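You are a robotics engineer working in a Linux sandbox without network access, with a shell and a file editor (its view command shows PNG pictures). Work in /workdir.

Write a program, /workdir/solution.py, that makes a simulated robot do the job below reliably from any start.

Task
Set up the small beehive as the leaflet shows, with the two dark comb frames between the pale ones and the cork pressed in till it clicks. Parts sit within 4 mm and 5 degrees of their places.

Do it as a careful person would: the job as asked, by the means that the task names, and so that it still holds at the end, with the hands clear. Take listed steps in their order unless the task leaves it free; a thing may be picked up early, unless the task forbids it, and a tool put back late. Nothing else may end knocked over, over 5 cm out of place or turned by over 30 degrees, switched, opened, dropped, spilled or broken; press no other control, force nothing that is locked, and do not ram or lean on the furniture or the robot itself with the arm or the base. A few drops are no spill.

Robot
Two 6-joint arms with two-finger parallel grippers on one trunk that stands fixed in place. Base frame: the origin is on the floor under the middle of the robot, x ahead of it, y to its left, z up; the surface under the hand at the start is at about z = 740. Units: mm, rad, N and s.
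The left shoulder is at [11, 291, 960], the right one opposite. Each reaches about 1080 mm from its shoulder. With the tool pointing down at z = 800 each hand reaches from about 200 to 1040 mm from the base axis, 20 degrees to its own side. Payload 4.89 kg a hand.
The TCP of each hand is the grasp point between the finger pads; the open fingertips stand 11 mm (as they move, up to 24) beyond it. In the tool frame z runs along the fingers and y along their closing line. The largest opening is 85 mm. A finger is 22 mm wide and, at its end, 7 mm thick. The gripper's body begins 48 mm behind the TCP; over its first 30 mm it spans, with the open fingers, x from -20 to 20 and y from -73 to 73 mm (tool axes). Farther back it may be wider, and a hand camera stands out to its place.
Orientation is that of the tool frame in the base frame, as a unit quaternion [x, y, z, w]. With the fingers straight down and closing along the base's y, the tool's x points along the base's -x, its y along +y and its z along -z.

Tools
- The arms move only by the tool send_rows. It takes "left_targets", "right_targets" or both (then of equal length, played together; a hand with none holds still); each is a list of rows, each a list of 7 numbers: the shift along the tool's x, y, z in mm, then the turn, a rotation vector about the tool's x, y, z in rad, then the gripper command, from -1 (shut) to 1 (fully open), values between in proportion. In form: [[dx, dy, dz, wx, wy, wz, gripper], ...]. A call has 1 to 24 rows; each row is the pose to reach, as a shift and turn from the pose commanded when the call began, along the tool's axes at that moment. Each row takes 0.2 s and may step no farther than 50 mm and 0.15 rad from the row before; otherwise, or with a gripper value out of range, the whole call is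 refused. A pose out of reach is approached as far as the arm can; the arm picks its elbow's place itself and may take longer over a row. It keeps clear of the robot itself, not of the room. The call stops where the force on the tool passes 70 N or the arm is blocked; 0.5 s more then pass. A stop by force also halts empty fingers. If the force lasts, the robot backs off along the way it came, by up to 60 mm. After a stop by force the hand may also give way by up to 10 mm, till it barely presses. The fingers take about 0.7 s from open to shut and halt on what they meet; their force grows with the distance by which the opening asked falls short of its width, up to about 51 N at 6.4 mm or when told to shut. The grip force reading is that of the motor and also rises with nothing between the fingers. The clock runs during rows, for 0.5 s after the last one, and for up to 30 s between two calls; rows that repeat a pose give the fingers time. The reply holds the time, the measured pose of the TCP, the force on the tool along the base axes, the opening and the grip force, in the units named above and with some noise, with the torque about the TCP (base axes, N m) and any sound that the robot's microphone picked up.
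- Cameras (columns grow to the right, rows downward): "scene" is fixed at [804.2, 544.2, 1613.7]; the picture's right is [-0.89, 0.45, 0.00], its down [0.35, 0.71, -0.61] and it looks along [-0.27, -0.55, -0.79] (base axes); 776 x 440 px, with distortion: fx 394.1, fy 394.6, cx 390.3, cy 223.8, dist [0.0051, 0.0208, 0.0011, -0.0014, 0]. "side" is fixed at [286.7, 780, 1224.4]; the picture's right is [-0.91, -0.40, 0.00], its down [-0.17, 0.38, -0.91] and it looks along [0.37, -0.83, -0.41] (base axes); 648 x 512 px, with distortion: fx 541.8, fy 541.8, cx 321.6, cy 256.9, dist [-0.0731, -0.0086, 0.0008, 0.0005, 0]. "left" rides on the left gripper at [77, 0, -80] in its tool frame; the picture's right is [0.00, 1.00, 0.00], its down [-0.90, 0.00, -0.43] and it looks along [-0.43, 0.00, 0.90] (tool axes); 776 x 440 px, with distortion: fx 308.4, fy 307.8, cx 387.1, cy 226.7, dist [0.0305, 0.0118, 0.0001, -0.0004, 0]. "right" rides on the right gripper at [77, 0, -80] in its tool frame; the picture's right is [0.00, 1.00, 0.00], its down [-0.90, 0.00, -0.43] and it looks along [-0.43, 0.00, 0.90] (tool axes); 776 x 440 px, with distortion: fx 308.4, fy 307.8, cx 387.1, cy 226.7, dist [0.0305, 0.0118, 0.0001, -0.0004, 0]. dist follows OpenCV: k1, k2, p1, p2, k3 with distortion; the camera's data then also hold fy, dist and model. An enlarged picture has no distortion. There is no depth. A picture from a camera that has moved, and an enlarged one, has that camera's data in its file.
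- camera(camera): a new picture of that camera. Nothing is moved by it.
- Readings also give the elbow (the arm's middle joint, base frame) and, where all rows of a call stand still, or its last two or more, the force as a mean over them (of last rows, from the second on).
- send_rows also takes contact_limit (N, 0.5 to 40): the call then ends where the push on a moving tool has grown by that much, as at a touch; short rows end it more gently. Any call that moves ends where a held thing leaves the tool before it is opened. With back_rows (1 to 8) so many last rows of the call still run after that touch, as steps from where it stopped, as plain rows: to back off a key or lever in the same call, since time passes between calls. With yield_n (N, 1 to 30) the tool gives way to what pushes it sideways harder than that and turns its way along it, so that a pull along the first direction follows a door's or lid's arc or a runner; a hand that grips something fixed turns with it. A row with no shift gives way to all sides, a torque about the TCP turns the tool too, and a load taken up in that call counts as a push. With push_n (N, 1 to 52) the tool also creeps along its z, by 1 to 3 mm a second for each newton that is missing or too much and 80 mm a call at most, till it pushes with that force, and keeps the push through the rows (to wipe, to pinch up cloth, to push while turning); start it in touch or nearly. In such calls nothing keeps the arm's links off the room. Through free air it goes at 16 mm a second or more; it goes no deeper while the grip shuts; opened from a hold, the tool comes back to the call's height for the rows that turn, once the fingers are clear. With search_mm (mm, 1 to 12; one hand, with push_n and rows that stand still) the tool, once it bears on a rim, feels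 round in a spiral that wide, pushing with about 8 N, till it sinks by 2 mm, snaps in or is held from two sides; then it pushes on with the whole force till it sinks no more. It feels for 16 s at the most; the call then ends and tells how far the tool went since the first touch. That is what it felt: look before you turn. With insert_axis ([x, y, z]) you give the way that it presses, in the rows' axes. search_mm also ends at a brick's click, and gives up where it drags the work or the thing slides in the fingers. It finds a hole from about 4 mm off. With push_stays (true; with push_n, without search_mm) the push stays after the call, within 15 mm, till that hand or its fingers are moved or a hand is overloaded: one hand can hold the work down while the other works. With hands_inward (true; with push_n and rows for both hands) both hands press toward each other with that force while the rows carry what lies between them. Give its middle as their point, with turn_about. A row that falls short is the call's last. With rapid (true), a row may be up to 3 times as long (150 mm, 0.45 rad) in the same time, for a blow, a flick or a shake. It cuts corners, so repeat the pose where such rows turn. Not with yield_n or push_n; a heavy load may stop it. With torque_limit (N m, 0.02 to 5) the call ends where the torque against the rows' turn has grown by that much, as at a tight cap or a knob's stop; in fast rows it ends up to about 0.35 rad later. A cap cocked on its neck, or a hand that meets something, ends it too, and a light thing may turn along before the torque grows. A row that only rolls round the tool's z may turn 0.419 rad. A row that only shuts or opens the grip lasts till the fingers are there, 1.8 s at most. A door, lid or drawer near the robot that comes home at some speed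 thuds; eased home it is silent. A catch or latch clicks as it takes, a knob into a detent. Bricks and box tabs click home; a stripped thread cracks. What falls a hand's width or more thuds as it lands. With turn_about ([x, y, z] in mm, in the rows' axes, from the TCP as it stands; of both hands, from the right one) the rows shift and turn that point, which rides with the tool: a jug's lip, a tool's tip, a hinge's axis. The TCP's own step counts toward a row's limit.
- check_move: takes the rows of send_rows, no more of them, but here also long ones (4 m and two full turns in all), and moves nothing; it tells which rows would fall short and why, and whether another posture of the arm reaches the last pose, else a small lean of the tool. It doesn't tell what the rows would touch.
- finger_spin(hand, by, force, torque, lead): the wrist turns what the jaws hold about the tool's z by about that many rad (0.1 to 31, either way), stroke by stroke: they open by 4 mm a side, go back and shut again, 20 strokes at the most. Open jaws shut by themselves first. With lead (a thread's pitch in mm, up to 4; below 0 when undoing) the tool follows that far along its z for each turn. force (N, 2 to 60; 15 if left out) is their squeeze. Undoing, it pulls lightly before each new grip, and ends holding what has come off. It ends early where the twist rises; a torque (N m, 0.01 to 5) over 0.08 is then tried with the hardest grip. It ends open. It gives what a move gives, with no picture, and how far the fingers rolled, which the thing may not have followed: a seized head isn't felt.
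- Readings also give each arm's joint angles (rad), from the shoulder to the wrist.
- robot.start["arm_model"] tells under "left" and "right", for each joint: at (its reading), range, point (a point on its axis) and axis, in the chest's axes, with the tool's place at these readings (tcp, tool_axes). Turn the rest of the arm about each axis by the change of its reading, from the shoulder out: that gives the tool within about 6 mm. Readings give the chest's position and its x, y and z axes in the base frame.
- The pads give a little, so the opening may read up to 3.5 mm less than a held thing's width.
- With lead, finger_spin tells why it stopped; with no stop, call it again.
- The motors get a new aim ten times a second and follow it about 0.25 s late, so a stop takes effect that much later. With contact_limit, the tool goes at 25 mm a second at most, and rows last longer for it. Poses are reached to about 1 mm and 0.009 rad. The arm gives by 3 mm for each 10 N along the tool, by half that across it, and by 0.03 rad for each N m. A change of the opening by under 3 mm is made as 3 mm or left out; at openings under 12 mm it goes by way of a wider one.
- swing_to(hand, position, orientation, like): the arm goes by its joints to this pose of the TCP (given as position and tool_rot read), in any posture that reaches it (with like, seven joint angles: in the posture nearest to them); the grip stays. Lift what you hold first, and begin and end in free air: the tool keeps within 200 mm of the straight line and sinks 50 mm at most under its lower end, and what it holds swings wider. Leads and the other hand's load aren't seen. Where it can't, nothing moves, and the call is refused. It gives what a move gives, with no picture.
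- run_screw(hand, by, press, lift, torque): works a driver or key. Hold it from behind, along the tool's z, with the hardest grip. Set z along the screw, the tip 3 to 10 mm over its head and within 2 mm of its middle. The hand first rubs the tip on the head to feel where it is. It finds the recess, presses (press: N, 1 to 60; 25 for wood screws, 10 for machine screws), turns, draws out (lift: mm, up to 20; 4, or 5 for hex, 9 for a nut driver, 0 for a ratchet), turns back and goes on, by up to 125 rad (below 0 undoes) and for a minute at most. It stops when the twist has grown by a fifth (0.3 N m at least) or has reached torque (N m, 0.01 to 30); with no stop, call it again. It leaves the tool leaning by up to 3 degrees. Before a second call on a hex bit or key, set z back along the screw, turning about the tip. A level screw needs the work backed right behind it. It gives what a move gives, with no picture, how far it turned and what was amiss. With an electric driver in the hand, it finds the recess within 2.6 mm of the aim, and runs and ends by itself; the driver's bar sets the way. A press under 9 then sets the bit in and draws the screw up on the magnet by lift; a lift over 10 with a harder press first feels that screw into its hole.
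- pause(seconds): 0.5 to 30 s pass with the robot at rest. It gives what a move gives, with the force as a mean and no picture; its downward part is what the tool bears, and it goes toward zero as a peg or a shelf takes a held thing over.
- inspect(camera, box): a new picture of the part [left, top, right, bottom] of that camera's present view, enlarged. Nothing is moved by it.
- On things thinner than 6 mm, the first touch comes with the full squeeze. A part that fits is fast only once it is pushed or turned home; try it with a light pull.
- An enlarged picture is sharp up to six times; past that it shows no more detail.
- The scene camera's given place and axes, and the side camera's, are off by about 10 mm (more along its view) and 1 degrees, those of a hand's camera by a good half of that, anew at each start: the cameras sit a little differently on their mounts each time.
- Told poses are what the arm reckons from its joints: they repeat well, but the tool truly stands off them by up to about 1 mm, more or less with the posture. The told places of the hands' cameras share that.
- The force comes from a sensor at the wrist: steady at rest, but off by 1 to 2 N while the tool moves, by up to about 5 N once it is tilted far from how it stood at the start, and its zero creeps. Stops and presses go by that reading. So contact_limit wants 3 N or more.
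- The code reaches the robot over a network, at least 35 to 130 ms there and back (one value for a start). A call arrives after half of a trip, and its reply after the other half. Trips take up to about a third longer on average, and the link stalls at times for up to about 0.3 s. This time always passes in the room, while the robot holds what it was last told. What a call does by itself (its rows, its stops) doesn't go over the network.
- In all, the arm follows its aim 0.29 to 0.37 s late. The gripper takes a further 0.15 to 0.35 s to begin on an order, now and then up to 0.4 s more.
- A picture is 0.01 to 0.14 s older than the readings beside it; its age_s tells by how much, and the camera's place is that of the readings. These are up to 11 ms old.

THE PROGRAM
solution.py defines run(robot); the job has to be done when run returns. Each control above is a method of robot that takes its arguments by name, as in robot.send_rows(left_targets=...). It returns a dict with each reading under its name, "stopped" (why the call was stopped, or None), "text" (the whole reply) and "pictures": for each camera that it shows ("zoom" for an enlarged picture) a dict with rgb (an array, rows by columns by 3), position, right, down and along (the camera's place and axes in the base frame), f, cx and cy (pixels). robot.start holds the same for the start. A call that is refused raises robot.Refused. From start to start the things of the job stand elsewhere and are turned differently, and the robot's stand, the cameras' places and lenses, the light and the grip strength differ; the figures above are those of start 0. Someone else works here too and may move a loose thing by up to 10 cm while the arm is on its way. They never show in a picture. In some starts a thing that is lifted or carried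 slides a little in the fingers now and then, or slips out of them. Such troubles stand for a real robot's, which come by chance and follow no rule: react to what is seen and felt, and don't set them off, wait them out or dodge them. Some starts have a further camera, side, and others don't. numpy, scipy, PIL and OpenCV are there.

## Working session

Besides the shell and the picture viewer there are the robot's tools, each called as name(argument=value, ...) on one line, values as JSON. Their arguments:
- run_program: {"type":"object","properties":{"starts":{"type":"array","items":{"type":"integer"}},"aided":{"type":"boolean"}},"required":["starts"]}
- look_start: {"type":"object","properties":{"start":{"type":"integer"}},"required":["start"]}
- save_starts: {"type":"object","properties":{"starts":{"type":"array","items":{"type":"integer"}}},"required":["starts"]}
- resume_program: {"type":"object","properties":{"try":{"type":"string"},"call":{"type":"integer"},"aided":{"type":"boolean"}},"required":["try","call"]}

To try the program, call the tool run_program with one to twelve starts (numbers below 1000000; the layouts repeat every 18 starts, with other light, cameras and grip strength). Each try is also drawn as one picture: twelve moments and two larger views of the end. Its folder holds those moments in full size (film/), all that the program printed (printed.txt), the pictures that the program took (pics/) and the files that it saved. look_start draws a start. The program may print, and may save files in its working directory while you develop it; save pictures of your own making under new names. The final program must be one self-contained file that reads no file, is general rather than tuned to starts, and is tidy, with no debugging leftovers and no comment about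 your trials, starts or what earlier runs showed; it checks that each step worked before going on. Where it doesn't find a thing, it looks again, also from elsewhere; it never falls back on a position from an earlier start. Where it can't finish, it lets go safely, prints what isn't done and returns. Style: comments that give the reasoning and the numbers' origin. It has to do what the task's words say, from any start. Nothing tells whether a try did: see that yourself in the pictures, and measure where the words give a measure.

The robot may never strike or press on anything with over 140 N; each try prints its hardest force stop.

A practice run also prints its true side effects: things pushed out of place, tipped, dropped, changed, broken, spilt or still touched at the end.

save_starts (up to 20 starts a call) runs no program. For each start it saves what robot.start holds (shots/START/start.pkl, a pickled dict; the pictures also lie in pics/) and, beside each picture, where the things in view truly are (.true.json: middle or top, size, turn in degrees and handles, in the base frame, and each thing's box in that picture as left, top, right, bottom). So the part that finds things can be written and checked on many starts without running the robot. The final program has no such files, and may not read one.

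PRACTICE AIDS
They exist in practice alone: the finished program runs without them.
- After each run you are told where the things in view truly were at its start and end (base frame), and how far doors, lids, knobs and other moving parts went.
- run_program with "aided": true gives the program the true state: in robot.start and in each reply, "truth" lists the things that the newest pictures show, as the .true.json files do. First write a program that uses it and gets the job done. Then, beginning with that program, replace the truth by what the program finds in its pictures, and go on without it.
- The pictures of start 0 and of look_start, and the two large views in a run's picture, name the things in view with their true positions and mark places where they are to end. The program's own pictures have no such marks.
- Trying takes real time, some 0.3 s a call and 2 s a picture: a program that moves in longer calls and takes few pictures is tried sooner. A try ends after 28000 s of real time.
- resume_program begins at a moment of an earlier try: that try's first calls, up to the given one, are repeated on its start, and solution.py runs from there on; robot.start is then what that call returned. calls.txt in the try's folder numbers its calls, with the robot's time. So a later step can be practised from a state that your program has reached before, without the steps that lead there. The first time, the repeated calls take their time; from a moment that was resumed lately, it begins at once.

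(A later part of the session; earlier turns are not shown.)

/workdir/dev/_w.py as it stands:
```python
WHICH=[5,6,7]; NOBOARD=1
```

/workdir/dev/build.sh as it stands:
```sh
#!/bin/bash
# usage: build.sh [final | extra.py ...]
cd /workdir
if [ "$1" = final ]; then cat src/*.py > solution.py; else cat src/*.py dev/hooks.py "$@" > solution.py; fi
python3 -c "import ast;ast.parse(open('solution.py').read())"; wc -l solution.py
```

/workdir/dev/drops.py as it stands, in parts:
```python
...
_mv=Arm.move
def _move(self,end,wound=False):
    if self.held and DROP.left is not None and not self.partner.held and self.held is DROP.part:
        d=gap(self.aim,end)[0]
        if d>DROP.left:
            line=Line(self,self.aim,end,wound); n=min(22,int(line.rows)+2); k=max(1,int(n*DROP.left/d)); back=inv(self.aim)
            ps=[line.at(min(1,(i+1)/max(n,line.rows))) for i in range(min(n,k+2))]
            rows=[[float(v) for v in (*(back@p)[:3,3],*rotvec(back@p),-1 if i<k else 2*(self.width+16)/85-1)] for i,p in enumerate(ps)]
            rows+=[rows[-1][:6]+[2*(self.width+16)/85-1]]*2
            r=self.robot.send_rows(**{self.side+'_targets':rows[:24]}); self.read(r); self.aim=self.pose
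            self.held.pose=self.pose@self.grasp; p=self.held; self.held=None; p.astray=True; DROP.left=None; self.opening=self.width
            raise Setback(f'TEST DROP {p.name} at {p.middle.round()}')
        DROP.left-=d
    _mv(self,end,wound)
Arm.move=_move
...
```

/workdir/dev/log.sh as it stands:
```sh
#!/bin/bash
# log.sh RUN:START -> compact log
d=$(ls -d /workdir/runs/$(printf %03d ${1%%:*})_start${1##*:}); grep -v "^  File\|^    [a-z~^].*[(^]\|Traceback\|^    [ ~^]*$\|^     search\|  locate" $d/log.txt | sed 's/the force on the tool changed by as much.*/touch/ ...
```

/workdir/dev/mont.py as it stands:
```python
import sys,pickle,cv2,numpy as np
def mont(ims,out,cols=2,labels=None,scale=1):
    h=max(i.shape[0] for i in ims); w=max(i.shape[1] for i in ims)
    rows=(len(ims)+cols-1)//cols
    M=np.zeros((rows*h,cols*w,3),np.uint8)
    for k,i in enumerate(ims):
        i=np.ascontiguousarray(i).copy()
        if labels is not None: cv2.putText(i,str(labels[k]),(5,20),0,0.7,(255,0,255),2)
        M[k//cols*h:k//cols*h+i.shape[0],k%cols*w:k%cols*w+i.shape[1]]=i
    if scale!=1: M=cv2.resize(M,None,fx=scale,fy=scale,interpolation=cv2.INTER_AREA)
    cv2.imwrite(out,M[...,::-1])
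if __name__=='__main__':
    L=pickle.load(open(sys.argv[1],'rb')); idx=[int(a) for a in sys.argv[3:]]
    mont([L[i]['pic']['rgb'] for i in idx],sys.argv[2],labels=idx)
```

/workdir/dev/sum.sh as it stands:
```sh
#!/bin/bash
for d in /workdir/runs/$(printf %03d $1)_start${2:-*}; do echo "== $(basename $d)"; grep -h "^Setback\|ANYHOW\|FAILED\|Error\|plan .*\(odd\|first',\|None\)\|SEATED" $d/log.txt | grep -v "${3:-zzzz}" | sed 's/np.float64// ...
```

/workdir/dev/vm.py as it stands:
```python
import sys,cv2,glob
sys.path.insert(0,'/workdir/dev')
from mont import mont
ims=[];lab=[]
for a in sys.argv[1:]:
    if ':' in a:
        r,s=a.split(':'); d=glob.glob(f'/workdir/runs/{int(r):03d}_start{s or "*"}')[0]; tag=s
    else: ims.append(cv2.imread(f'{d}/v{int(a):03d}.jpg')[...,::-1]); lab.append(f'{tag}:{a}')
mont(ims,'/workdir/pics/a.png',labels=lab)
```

run_program(starts=[0,1,9,17], aided=true)

```text
start 0: the program ran to its end; ended at 97 s after 27 calls; force stops 0; side effects: none; picture: runs/035_start0/film.png
truly, at the start (base frame, mm): hive box middle [564.0, -111.0, 802.0], turned -110.0 degrees; foundation frame middle [660.0, -315.0, 798.0], turned -90.0 degrees; comb frame middle [660.0, -365.0, 798.0], turned -90.0 degrees; comb frame middle [660.0, -465.0, 798.0], turned -90.0 degrees; foundation frame middle [660.0, -415.0, 798.0], turned -90.0 degrees; syrup feeder middle [739.0, 50.0, 790.0], turned -7.0 degrees; entrance gate middle [638.0, 137.0, 744.0], turned 178.0 degrees; crown board middle [484.0, -403.0, 752.0], turned -87.0 degrees; hive roof middle [495.0, 225.0, 786.0], turned -90.0 degrees; cork middle [634.0, 384.0, 753.0], turned -159.0 degrees; leaflet middle [910.0, 181.0, 873.0], turned -82.0 degrees
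truly, at the end (base frame, mm): hive box middle [564.0, -111.0, 802.0], turned -110.0 degrees; foundation frame middle [660.0, -315.0, 798.0], turned -90.0 degrees; comb frame middle [660.0, -365.0, 798.0], turned -90.0 degrees; comb frame middle [660.0, -465.0, 798.0], turned -90.0 degrees; foundation frame middle [660.0, -415.0, 798.0], turned -90.0 degrees; syrup feeder middle [739.0, 50.0, 790.0], turned -7.0 degrees; entrance gate middle [638.0, 137.0, 744.0], turned 178.0 degrees; crown board middle [484.0, -403.0, 752.0], turned -87.0 degrees; hive roof middle [495.0, 225.0, 786.0], turned -90.0 degrees; cork middle [634.0, 384.0, 753.0], turned -159.0 degrees; leaflet middle [910.0, 181.0, 873.0], turned -82.0 degrees
CRASH TypeError("_move() got an unexpected keyword argument 'contact_limit'")
END calls 27 pics 12 sim 97.0 real 155 cpu 47 missing ['gate', 'crown board', 'cork']

start 1: the program ran to its end; ended at 100 s after 28 calls; force stops 0; side effects: none; picture: runs/035_start1/film.png
truly, at the start (base frame, mm): hive box middle [553.0, -60.0, 802.0], turned 110.0 degrees; foundation frame middle [660.0, -265.0, 798.0], turned -90.0 degrees; comb frame middle [660.0, -315.0, 798.0], turned -90.0 degrees; comb frame middle [660.0, -415.0, 798.0], turned -90.0 degrees; foundation frame middle [660.0, -365.0, 798.0], turned -90.0 degrees; syrup feeder middle [698.0, 160.0, 790.0], turned -123.0 degrees; entrance gate middle [618.0, 450.0, 744.0], turned -142.0 degrees; crown board middle [492.0, -359.0, 752.0], turned -95.0 degrees; hive roof middle [507.0, 219.0, 786.0], turned -91.0 degrees; cork middle [724.0, 359.0, 753.0], turned -29.0 degrees
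truly, at the end (base frame, mm): hive box middle [553.0, -60.0, 802.0], turned 110.0 degrees; foundation frame middle [660.0, -265.0, 798.0], turned -90.0 degrees; comb frame middle [660.0, -315.0, 798.0], turned -90.0 degrees; comb frame middle [660.0, -415.0, 798.0], turned -90.0 degrees; foundation frame middle [660.0, -365.0, 798.0], turned -90.0 degrees; syrup feeder middle [698.0, 160.0, 790.0], turned -123.0 degrees; entrance gate middle [618.0, 450.0, 744.0], turned -142.0 degrees; crown board middle [492.0, -359.0, 752.0], turned -95.0 degrees; hive roof middle [507.0, 219.0, 786.0], turned -91.0 degrees; cork middle [724.0, 359.0, 753.0], turned -29.0 degrees; leaflet middle [911.0, 226.0, 873.0], turned -80.0 degrees
CRASH TypeError("_move() got an unexpected keyword argument 'contact_limit'")
END calls 28 pics 12 sim 99.6 real 158 cpu 44 missing ['gate', 'crown board', 'cork']

start 9: the program ran to its end; ended at 95 s after 28 calls; force stops 0; side effects: none; picture: runs/035_start9/film.png
truly, at the start (base frame, mm): hive box middle [475.0, -125.0, 802.0], turned -154.0 degrees; foundation frame middle [560.0, -315.0, 798.0], turned -90.0 degrees; comb frame middle [560.0, -365.0, 798.0], turned -90.0 degrees; comb frame middle [560.0, -465.0, 798.0], turned -90.0 degrees; foundation frame middle [560.0, -415.0, 798.0], turned -90.0 degrees; syrup feeder middle [600.0, 100.0, 790.0], turned -90.0 degrees; entrance gate middle [472.0, 371.0, 744.0], turned 56.0 degrees; crown board middle [369.0, -433.0, 752.0], turned -87.0 degrees; hive roof middle [404.0, 182.0, 786.0], turned -86.0 degrees; cork middle [580.0, 304.0, 753.0], turned 37.0 degrees; leaflet middle [802.0, 221.0, 873.0], turned -84.0 degrees
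truly, at the end (base frame, mm): hive box middle [475.0, -125.0, 802.0], turned -154.0 degrees; foundation frame middle [560.0, -315.0, 798.0], turned -90.0 degrees; comb frame middle [560.0, -365.0, 798.0], turned -90.0 degrees; comb frame middle [560.0, -465.0, 798.0], turned -90.0 degrees; foundation frame middle [560.0, -415.0, 798.0], turned -90.0 degrees; syrup feeder middle [600.0, 100.0, 790.0], turned -90.0 degrees; entrance gate middle [472.0, 371.0, 744.0], turned 56.0 degrees; crown board middle [369.0, -433.0, 752.0], turned -87.0 degrees; hive roof middle [404.0, 182.0, 786.0], turned -86.0 degrees; cork middle [580.0, 304.0, 753.0], turned 37.0 degrees; leaflet middle [802.0, 221.0, 873.0], turned -84.0 degrees
CRASH TypeError("_move() got an unexpected keyword argument 'contact_limit'")
END calls 28 pics 12 sim 95.4 real 149 cpu 44 missing ['gate', 'crown board', 'cork']

start 17: the program ran to its end; ended at 102 s after 29 calls; force stops 0; side effects: none; picture: runs/035_start17/film.png
truly, at the start (base frame, mm): hive box middle [486.0, -97.0, 802.0], turned 15.0 degrees; foundation frame middle [610.0, -265.0, 798.0], turned -90.0 degrees; comb frame middle [610.0, -315.0, 798.0], turned -90.0 degrees; comb frame middle [610.0, -415.0, 798.0], turned -90.0 degrees; foundation frame middle [610.0, -365.0, 798.0], turned -90.0 degrees; syrup feeder middle [643.0, 179.0, 790.0], turned 101.0 degrees; entrance gate middle [684.0, 92.0, 744.0], turned 12.0 degrees; crown board middle [434.0, -352.0, 752.0], turned -91.0 degrees; hive roof middle [460.0, 226.0, 786.0], turned -90.0 degrees; cork middle [659.0, 395.0, 753.0], turned 51.0 degrees; leaflet middle [856.0, 193.0, 873.0], turned -82.0 degrees
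truly, at the end (base frame, mm): hive box middle [486.0, -97.0, 802.0], turned 15.0 degrees; foundation frame middle [610.0, -265.0, 798.0], turned -90.0 degrees; comb frame middle [610.0, -315.0, 798.0], turned -90.0 degrees; comb frame middle [610.0, -415.0, 798.0], turned -90.0 degrees; foundation frame middle [610.0, -365.0, 798.0], turned -90.0 degrees; syrup feeder middle [643.0, 179.0, 790.0], turned 101.0 degrees; entrance gate middle [684.0, 92.0, 744.0], turned 12.0 degrees; crown board middle [434.0, -352.0, 752.0], turned -91.0 degrees; hive roof middle [460.0, 226.0, 786.0], turned -90.0 degrees; cork middle [659.0, 395.0, 753.0], turned 51.0 degrees; leaflet middle [856.0, 193.0, 873.0], turned -82.0 degrees
CRASH TypeError("_move() got an unexpected keyword argument 'contact_limit'")
END calls 29 pics 12 sim 101.9 real 162 cpu 48 missing ['gate', 'crown board', 'cork']
```

```bash
cd /workdir && sed -i 's/def _move(self,end,wound=False):/def _move(self,end,wound=False,**o):/; s/    _mv(self,end,wound)/    _mv(self,end,wound,**o)/' dev/drops.py; dev/build.sh dev/_w.py dev/drops.py; rm -rf runs/035*/v*
```

```text
2433 solution.py
```

run_program(starts=[0,1,9,17], aided=true)

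```text
start 0: the program ran to its end; ended at 473 s after 199 calls; force stops 0; side effects: none; picture: runs/036_start0/film.png
truly, at the start (base frame, mm): hive box middle [564.0, -111.0, 802.0], turned -110.0 degrees; foundation frame middle [660.0, -315.0, 798.0], turned -90.0 degrees; comb frame middle [660.0, -365.0, 798.0], turned -90.0 degrees; comb frame middle [660.0, -465.0, 798.0], turned -90.0 degrees; foundation frame middle [660.0, -415.0, 798.0], turned -90.0 degrees; syrup feeder middle [739.0, 50.0, 790.0], turned -7.0 degrees; entrance gate middle [638.0, 137.0, 744.0], turned 178.0 degrees; crown board middle [484.0, -403.0, 752.0], turned -87.0 degrees; hive roof middle [495.0, 225.0, 786.0], turned -90.0 degrees; cork middle [634.0, 384.0, 753.0], turned -159.0 degrees; leaflet middle [910.0, 181.0, 873.0], turned -82.0 degrees
truly, at the end (base frame, mm): hive box middle [563.0, -111.0, 802.0], turned -111.0 degrees; foundation frame middle [660.0, -315.0, 798.0], turned -90.0 degrees; comb frame middle [660.0, -365.0, 798.0], turned -90.0 degrees; comb frame middle [660.0, -465.0, 798.0], turned -90.0 degrees; foundation frame middle [660.0, -415.0, 798.0], turned -90.0 degrees; syrup feeder middle [739.0, 50.0, 790.0], turned -7.0 degrees; entrance gate middle [506.0, -43.0, 796.0], turned -111.0 degrees; crown board middle [575.0, -115.0, 868.0], turned -111.0 degrees; hive roof middle [495.0, 225.0, 786.0], turned -90.0 degrees; cork middle [575.0, -115.0, 881.0], turned 104.0 degrees
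END calls 199 pics 62 sim 472.7 real 599 cpu 120 missing []

start 1: the program ran to its end; ended at 1089 s after 348 calls; force stops 0; side effects: none; picture: runs/036_start1/film.png
truly, at the start (base frame, mm): hive box middle [553.0, -60.0, 802.0], turned 110.0 degrees; foundation frame middle [660.0, -265.0, 798.0], turned -90.0 degrees; comb frame middle [660.0, -315.0, 798.0], turned -90.0 degrees; comb frame middle [660.0, -415.0, 798.0], turned -90.0 degrees; foundation frame middle [660.0, -365.0, 798.0], turned -90.0 degrees; syrup feeder middle [698.0, 160.0, 790.0], turned -123.0 degrees; entrance gate middle [618.0, 450.0, 744.0], turned -142.0 degrees; crown board middle [492.0, -359.0, 752.0], turned -95.0 degrees; hive roof middle [507.0, 219.0, 786.0], turned -91.0 degrees; cork middle [724.0, 359.0, 753.0], turned -29.0 degrees
truly, at the end (base frame, mm): hive box middle [553.0, -60.0, 802.0], turned 110.0 degrees; foundation frame middle [660.0, -265.0, 798.0], turned -90.0 degrees; comb frame middle [660.0, -315.0, 798.0], turned -90.0 degrees; comb frame middle [660.0, -415.0, 798.0], turned -90.0 degrees; foundation frame middle [660.0, -365.0, 798.0], turned -90.0 degrees; syrup feeder middle [699.0, 159.0, 790.0], turned -122.0 degrees; entrance gate middle [641.0, -73.0, 796.0], turned 110.0 degrees; crown board middle [542.0, -64.0, 868.0], turned -70.0 degrees; hive roof middle [507.0, 220.0, 786.0], turned -91.0 degrees; cork middle [684.0, 170.0, 761.0], turned -44.0 degrees
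FAILED cork
END calls 348 pics 117 sim 1089.2 real 1282 cpu 397 missing []

start 9: the program ran to its end; ended at 469 s after 189 calls; force stops 0; side effects: none; picture: runs/036_start9/film.png
truly, at the start (base frame, mm): hive box middle [475.0, -125.0, 802.0], turned -154.0 degrees; foundation frame middle [560.0, -315.0, 798.0], turned -90.0 degrees; comb frame middle [560.0, -365.0, 798.0], turned -90.0 degrees; comb frame middle [560.0, -465.0, 798.0], turned -90.0 degrees; foundation frame middle [560.0, -415.0, 798.0], turned -90.0 degrees; syrup feeder middle [600.0, 100.0, 790.0], turned -90.0 degrees; entrance gate middle [472.0, 371.0, 744.0], turned 56.0 degrees; crown board middle [369.0, -433.0, 752.0], turned -87.0 degrees; hive roof middle [404.0, 182.0, 786.0], turned -86.0 degrees; cork middle [580.0, 304.0, 753.0], turned 37.0 degrees; leaflet middle [802.0, 221.0, 873.0], turned -84.0 degrees
truly, at the end (base frame, mm): hive box middle [475.0, -125.0, 802.0], turned -154.0 degrees; foundation frame middle [560.0, -315.0, 798.0], turned -90.0 degrees; comb frame middle [560.0, -365.0, 798.0], turned -90.0 degrees; comb frame middle [560.0, -465.0, 798.0], turned -90.0 degrees; foundation frame middle [560.0, -415.0, 798.0], turned -90.0 degrees; syrup feeder middle [606.0, 99.0, 790.0], turned -89.0 degrees; entrance gate middle [479.0, -37.0, 796.0], turned -154.0 degrees; crown board middle [480.0, -137.0, 868.0], turned -154.0 degrees; hive roof middle [346.0, 239.0, 786.0], turned -116.0 degrees; cork middle [480.0, -137.0, 881.0], turned 154.0 degrees
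END calls 189 pics 56 sim 469.2 real 579 cpu 114 missing []

start 17: the program ran to its end; ended at 1039 s after 345 calls; force stops 0; side effects: none; picture: runs/036_start17/film.png
truly, at the start (base frame, mm): hive box middle [486.0, -97.0, 802.0], turned 15.0 degrees; foundation frame middle [610.0, -265.0, 798.0], turned -90.0 degrees; comb frame middle [610.0, -315.0, 798.0], turned -90.0 degrees; comb frame middle [610.0, -415.0, 798.0], turned -90.0 degrees; foundation frame middle [610.0, -365.0, 798.0], turned -90.0 degrees; syrup feeder middle [643.0, 179.0, 790.0], turned 101.0 degrees; entrance gate middle [684.0, 92.0, 744.0], turned 12.0 degrees; crown board middle [434.0, -352.0, 752.0], turned -91.0 degrees; hive roof middle [460.0, 226.0, 786.0], turned -90.0 degrees; cork middle [659.0, 395.0, 753.0], turned 51.0 degrees; leaflet middle [856.0, 193.0, 873.0], turned -82.0 degrees
truly, at the end (base frame, mm): hive box middle [486.0, -97.0, 802.0], turned 15.0 degrees; foundation frame middle [610.0, -265.0, 798.0], turned -90.0 degrees; comb frame middle [610.0, -315.0, 798.0], turned -90.0 degrees; comb frame middle [610.0, -415.0, 798.0], turned -90.0 degrees; foundation frame middle [610.0, -365.0, 798.0], turned -90.0 degrees; syrup feeder middle [643.0, 179.0, 790.0], turned 101.0 degrees; entrance gate middle [433.0, -83.0, 763.0], turned -151.0 degrees; crown board middle [482.0, -85.0, 868.0], turned 15.0 degrees; hive roof middle [460.0, 226.0, 786.0], turned -90.0 degrees; cork middle [482.0, -85.0, 881.0], turned 76.0 degrees
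FAILED gate
END calls 345 pics 114 sim 1039.3 real 1225 cpu 353 missing []
```

```bash
cd /workdir && W=140 dev/sum.sh 36 '*' SEATED | awk '/^==/{n=0} /ANYHOW/{n++; if(n>7)next} /Setback/{if($0!~/not to be/)n=0} {print}'
```

```text
== 036_start0
   plan gate ('left', 'first', '(0.0,11.1,41.6 h-90.0 t0.0,-143.3)', 40, 46, (0.15), 'lean', 0, 'room', (10.2))
Setback: TEST DROP gate at [496. -29. 951.].
   ANYHOW [20, 21, 22] q0.97 c0.97 a0.6 [454. -17. 744.] tilt 75 ('entrance gate', ([-0.8, -0.3,  0.1]), 75)
   ANYHOW [23, 24, 25] q0.97 c0.97 a0.9 [454. -17. 744.] tilt 75 ('entrance gate', ([-0.6, -0.1, -0.1]), 75)
   plan gate ('right', 'first', '(0.0,12.6,45.9 h-90.0 t0.0,-154.7)', 40, 46, (0.22), 'lean', 13, 'room', (4.8))
Setback: TEST DROP cork at [611. 175. 900.].
   ANYHOW [46, 47, 48] q0.92 c0.73 a0.0 [609. 147. 756.] tilt 69 ('cork', ([-1.2, -0.7,  0.1]), 69)
   ANYHOW [49, 50, 51] q0.91 c0.63 a0.3 [609. 147. 756.] tilt 69 ('cork', ([-0.7, -0.6,  0.4]), 69)
   plan cork ('left', 'first', '(-10.0,17.3,13.0 h-150.0 t77.9,45.0)', 26, 44, (0.5), 'lean', 22, 'room', (6.8))
== 036_start1
   plan gate ('left', 'first', '(0.0,11.1,41.6 h90.0 t0.0,143.3)', 40, 58, (0.0), 'lean', 0, 'room', 40)
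Setback: TEST DROP gate at [570. 217. 930.].
   ANYHOW [14, 15, 16] q0.99 c0.98 a0.4 [625. 214. 771.] tilt 113 ('entrance gate', ([-0.2,  0.5,  1.5]), 113)
   ANYHOW [17, 18, 19] q0.97 c0.87 a0.1 [625. 214. 771.] tilt 112 ('entrance gate', ([-0.3,  0.3,  0.9]), 113)
   plan gate None
   plan gate ('left', 'first', '(0.0,-15.3,42.8 h90.0 t-76.5,0.0)', 40, 58, (0.05), 'lean', 12, 'room', (12.9))
Setback: TEST DROP cork at [648. 183. 931.].
   ANYHOW [51, 52, 53] q0.37 c0.37 a1.6 [ 813. -211.  757.] tilt 99 ('foundation frame', ([152.8,  53.7, -41. ]), 0)
   ANYHOW [54, 55, 56] q0.24 c0.24 a1.9 [ 818. -211.  757.] tilt 153 ('foundation frame', ([157.6,  54.2, -41.3]), 0)
   ANYHOW [51, 52, 53, 57, 58, 59] q0.29 c0.28 a1.9 [ 825. -195.  762.] tilt 138 ('foundation frame', ([165.4,  70.1, -36.2]), 0)
   ANYHOW [57, 58, 59, 60, 61, 62] q0.22 c0.22 a0.9 [ 823. -221.  755.] tilt 165 ('foundation frame', ([162.8,  44.1, -42.5]), 0)
   ANYHOW [60, 61, 62, 63, 64, 65] q0.34 c0.34 a1.8 [ 439. -494.  756.] tilt 160 ('comb frame', ([-221.2,  -78.5,  -42.4]), 0)
   ANYHOW [63, 64, 65, 66, 67, 68] q0.41 c0.40 a7.5 [ 819. -211.  752.] tilt 148 ('foundation frame', ([159.1,  54.1, -46.4]), 0)
   ANYHOW [69, 70, 71] q0.20 c0.20 a1.3 [ 817. -212.  757.] tilt 151 ('foundation frame', ([157.2,  53.5, -40.5]), 0)
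Setback: the cork is not to be found.
Setback: the cork is not to be found.
Setback: the cork is not to be found.
FAILED cork
== 036_start17
   plan gate ('left', 'first', '(0.0,14.0,50.4 h-90.0 t0.0,-143.3)', 40, 58, (0.12), 'lean', 0, 'room', (14.5))
Setback: TEST DROP gate at [499. -47. 953.].
   ANYHOW [17, 18, 19] q0.16 c0.15 a0.6 [ 453. -128.  812.] tilt 32 ('hive box', ([-33.4, -30.8,  10. ]), 0)
   ANYHOW [17, 18, 19, 20, 21, 22] q0.26 c0.26 a2.9 [ 617. -240.  802.] tilt 88 ('foundation frame', ([ 6.8, 24.8,  3.8]), 0)
   ANYHOW [20, 21, 22, 23, 24, 25] q0.59 c0.59 a1.1 [ 608. -232.  824.] tilt 92 ('foundation frame', ([-2.3, 33.3, 25.9]), 0)
   ANYHOW [26, 27, 28] q0.31 c0.25 a2.1 [ 599. -240.  818.] tilt 89 ('foundation frame', ([-10.8,  25. ,  20.2]), 0)
   ANYHOW [23, 24, 25, 29, 30, 31] q0.22 c0.20 a0.0 [ 615. -244.  808.] tilt 92 ('foundation frame', ([ 5. , 21. , 10.2]), 0)
   ANYHOW [29, 30, 31, 32, 33, 34] q0.56 c0.08 a10.0 [ 434.  110. 1094.] tilt 65 ('hive roof', ([ -25.8, -116.1,  308. ]), 0)
   ANYHOW [32, 33, 34, 35, 36, 37] q0.46 c0.16 a9.5 [ 604. -258.  802.] tilt 85 ('foundation frame', ([-6.4,  7. ,  4. ]), 0)
Setback: the gate is not to be found.
Setback: the gate is not to be found.
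Setback: the gate is not to be found.
FAILED gate
Setback: the crown board is not where it was.
   ANYHOW [82, 83, 84] q0.92 c0.90 a0.7 [ 436. -436.  752.] tilt 0 ('crown board', ([ 0. , -1. , -0.5]), 0)
   ANYHOW [85, 86, 87] q0.82 c0.65 a0.5 [ 436. -436.  752.] tilt 0 ('crown board', ([ 0.1, -0.7,  0. ]), 0)
Setback: TEST DROP cork at [551.  99. 909.].
   ANYHOW [98, 99, 100] q0.85 c0.85 a0.9 [693.  86. 753.] tilt 177 ('cork', ([ 0.3, -0.4, -0.1]), 180)
   ANYHOW [101, 102, 103] q0.85 c0.83 a0.8 [693.  86. 753.] tilt 178 ('cork', ([ 0.4,  0.2, -0.2]), 180)
   plan cork ('right', 'first', '(-14.8,0.0,-2.2 h-0.0 t0.0,35.0)', 34, 52, (0.21), 'lean', 34, 'room', (24.0))
== 036_start9
   plan gate ('left', 'first', '(0.0,14.0,42.4 h90.0 t0.0,143.3)', 40, 58, (0.08), 'lean', 0, 'room', (9.6))
Setback: TEST DROP gate at [495. 105. 945.].
   ANYHOW [14, 15, 16] q0.97 c0.83 a1.1 [514. 135. 755.] tilt 90 ('entrance gate', ([0.3, 0.2, 0.2]), 90)
   ANYHOW [17, 18, 19] q0.99 c0.86 a1.2 [514. 135. 755.] tilt 90 ('entrance gate', ([0.2, 0.2, 0.3]), 90)
   plan gate None
   plan gate None
   plan gate ('right', 'first', '(-26.7,-2.0,27.2 h180.0 t0.0,65.0)', 4, 22, (0.0), 'lean', 36, 'room', (13.8))
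   plan gate ('right', 'first', '(-26.7,-2.0,27.2 h180.0 t0.0,65.0)', 4, 22, (0.0), 'lean', 36, 'room', (13.8))
Setback: TEST DROP cork at [508. -18. 915.].
   ANYHOW [43, 44, 45] q0.90 c0.58 a0.4 [520.  19. 757.] tilt 57 ('cork', ([ 2.7, -0.3,  4.1]), 0)
   ANYHOW [46, 47, 48] q0.96 c0.96 a1.5 [517.  18. 754.] tilt 5 ('cork', ([-0.2, -0.7,  0.7]), 0)
```

```bash
cd /workdir && python3 dev/vm.py 36:17 17 18 19 20 21 22 36:1 51 52 53; dev/log.sh 36:17 150 | awk '/^\[/' | sed -n '/hand_over/,/find_again/p' | head -12;  dev/log.sh 36:17 150 | grep "go " | sed -n 18,30p
```

```text
[36 t114] hand_over left
[36 t114] go left (523.6,40.8,970.2 h-119.3 t-77.0,-136.3)
[38 t119] close_in right gate 
[38 t119] approach right gate 
[38 t119] go right (474.8,-47.4,1095.9 h-119.9 t-86.8,-151.2) 
[47 t137] put_in right
[47 t137] bring right
[47 t137] go right (471.9,-213.9,922.2 h-75.1 t45.9,-173.1)
[47 t137] go left (450.0,660.0,1150.0 h120.0 t90.0,-155.9)
[50 t147] recover gate
[53 t152] find_again gate
[311 t971] hand_over right
[47 t137] go right (471.9,-213.9,922.2 h-75.1 t45.9,-173.1)
[47 t137] go left (450.0,660.0,1150.0 h120.0 t90.0,-155.9)
[53 t152] go right (556.0,-174.4,1054.0 h-135.0 t127.3,127.3)
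[55 t155] go right (386.3,-160.2,1054.0 h-135.0 t127.3,127.3)
[57 t157] go right (372.1,9.5,1054.0 h-135.0 t127.3,127.3)
[59 t160] go left (369.4,2.9,1054.0 h90.0 t0.0,180.0)
[59 t160] go right (450.0,-660.0,1150.0 h-120.0 t-90.0,-155.9)
[62 t181] go left (499.4,112.9,1054.0 h90.0 t0.0,180.0)
[64 t184] go left (629.4,2.9,1054.0 h90.0 t0.0,180.0)
[66 t186] go left (600.0,470.0,1150.0 h90.0 t0.0,-180.0)
[68 t203] go right (600.0,-470.0,1150.0 h-90.0 t-0.0,-180.0)
[68 t203] go left (450.0,660.0,1150.0 h120.0 t90.0,-155.9)
[71 t208] go left (600.0,150.0,1150.0 h90.0 t0.0,-180.0)
```

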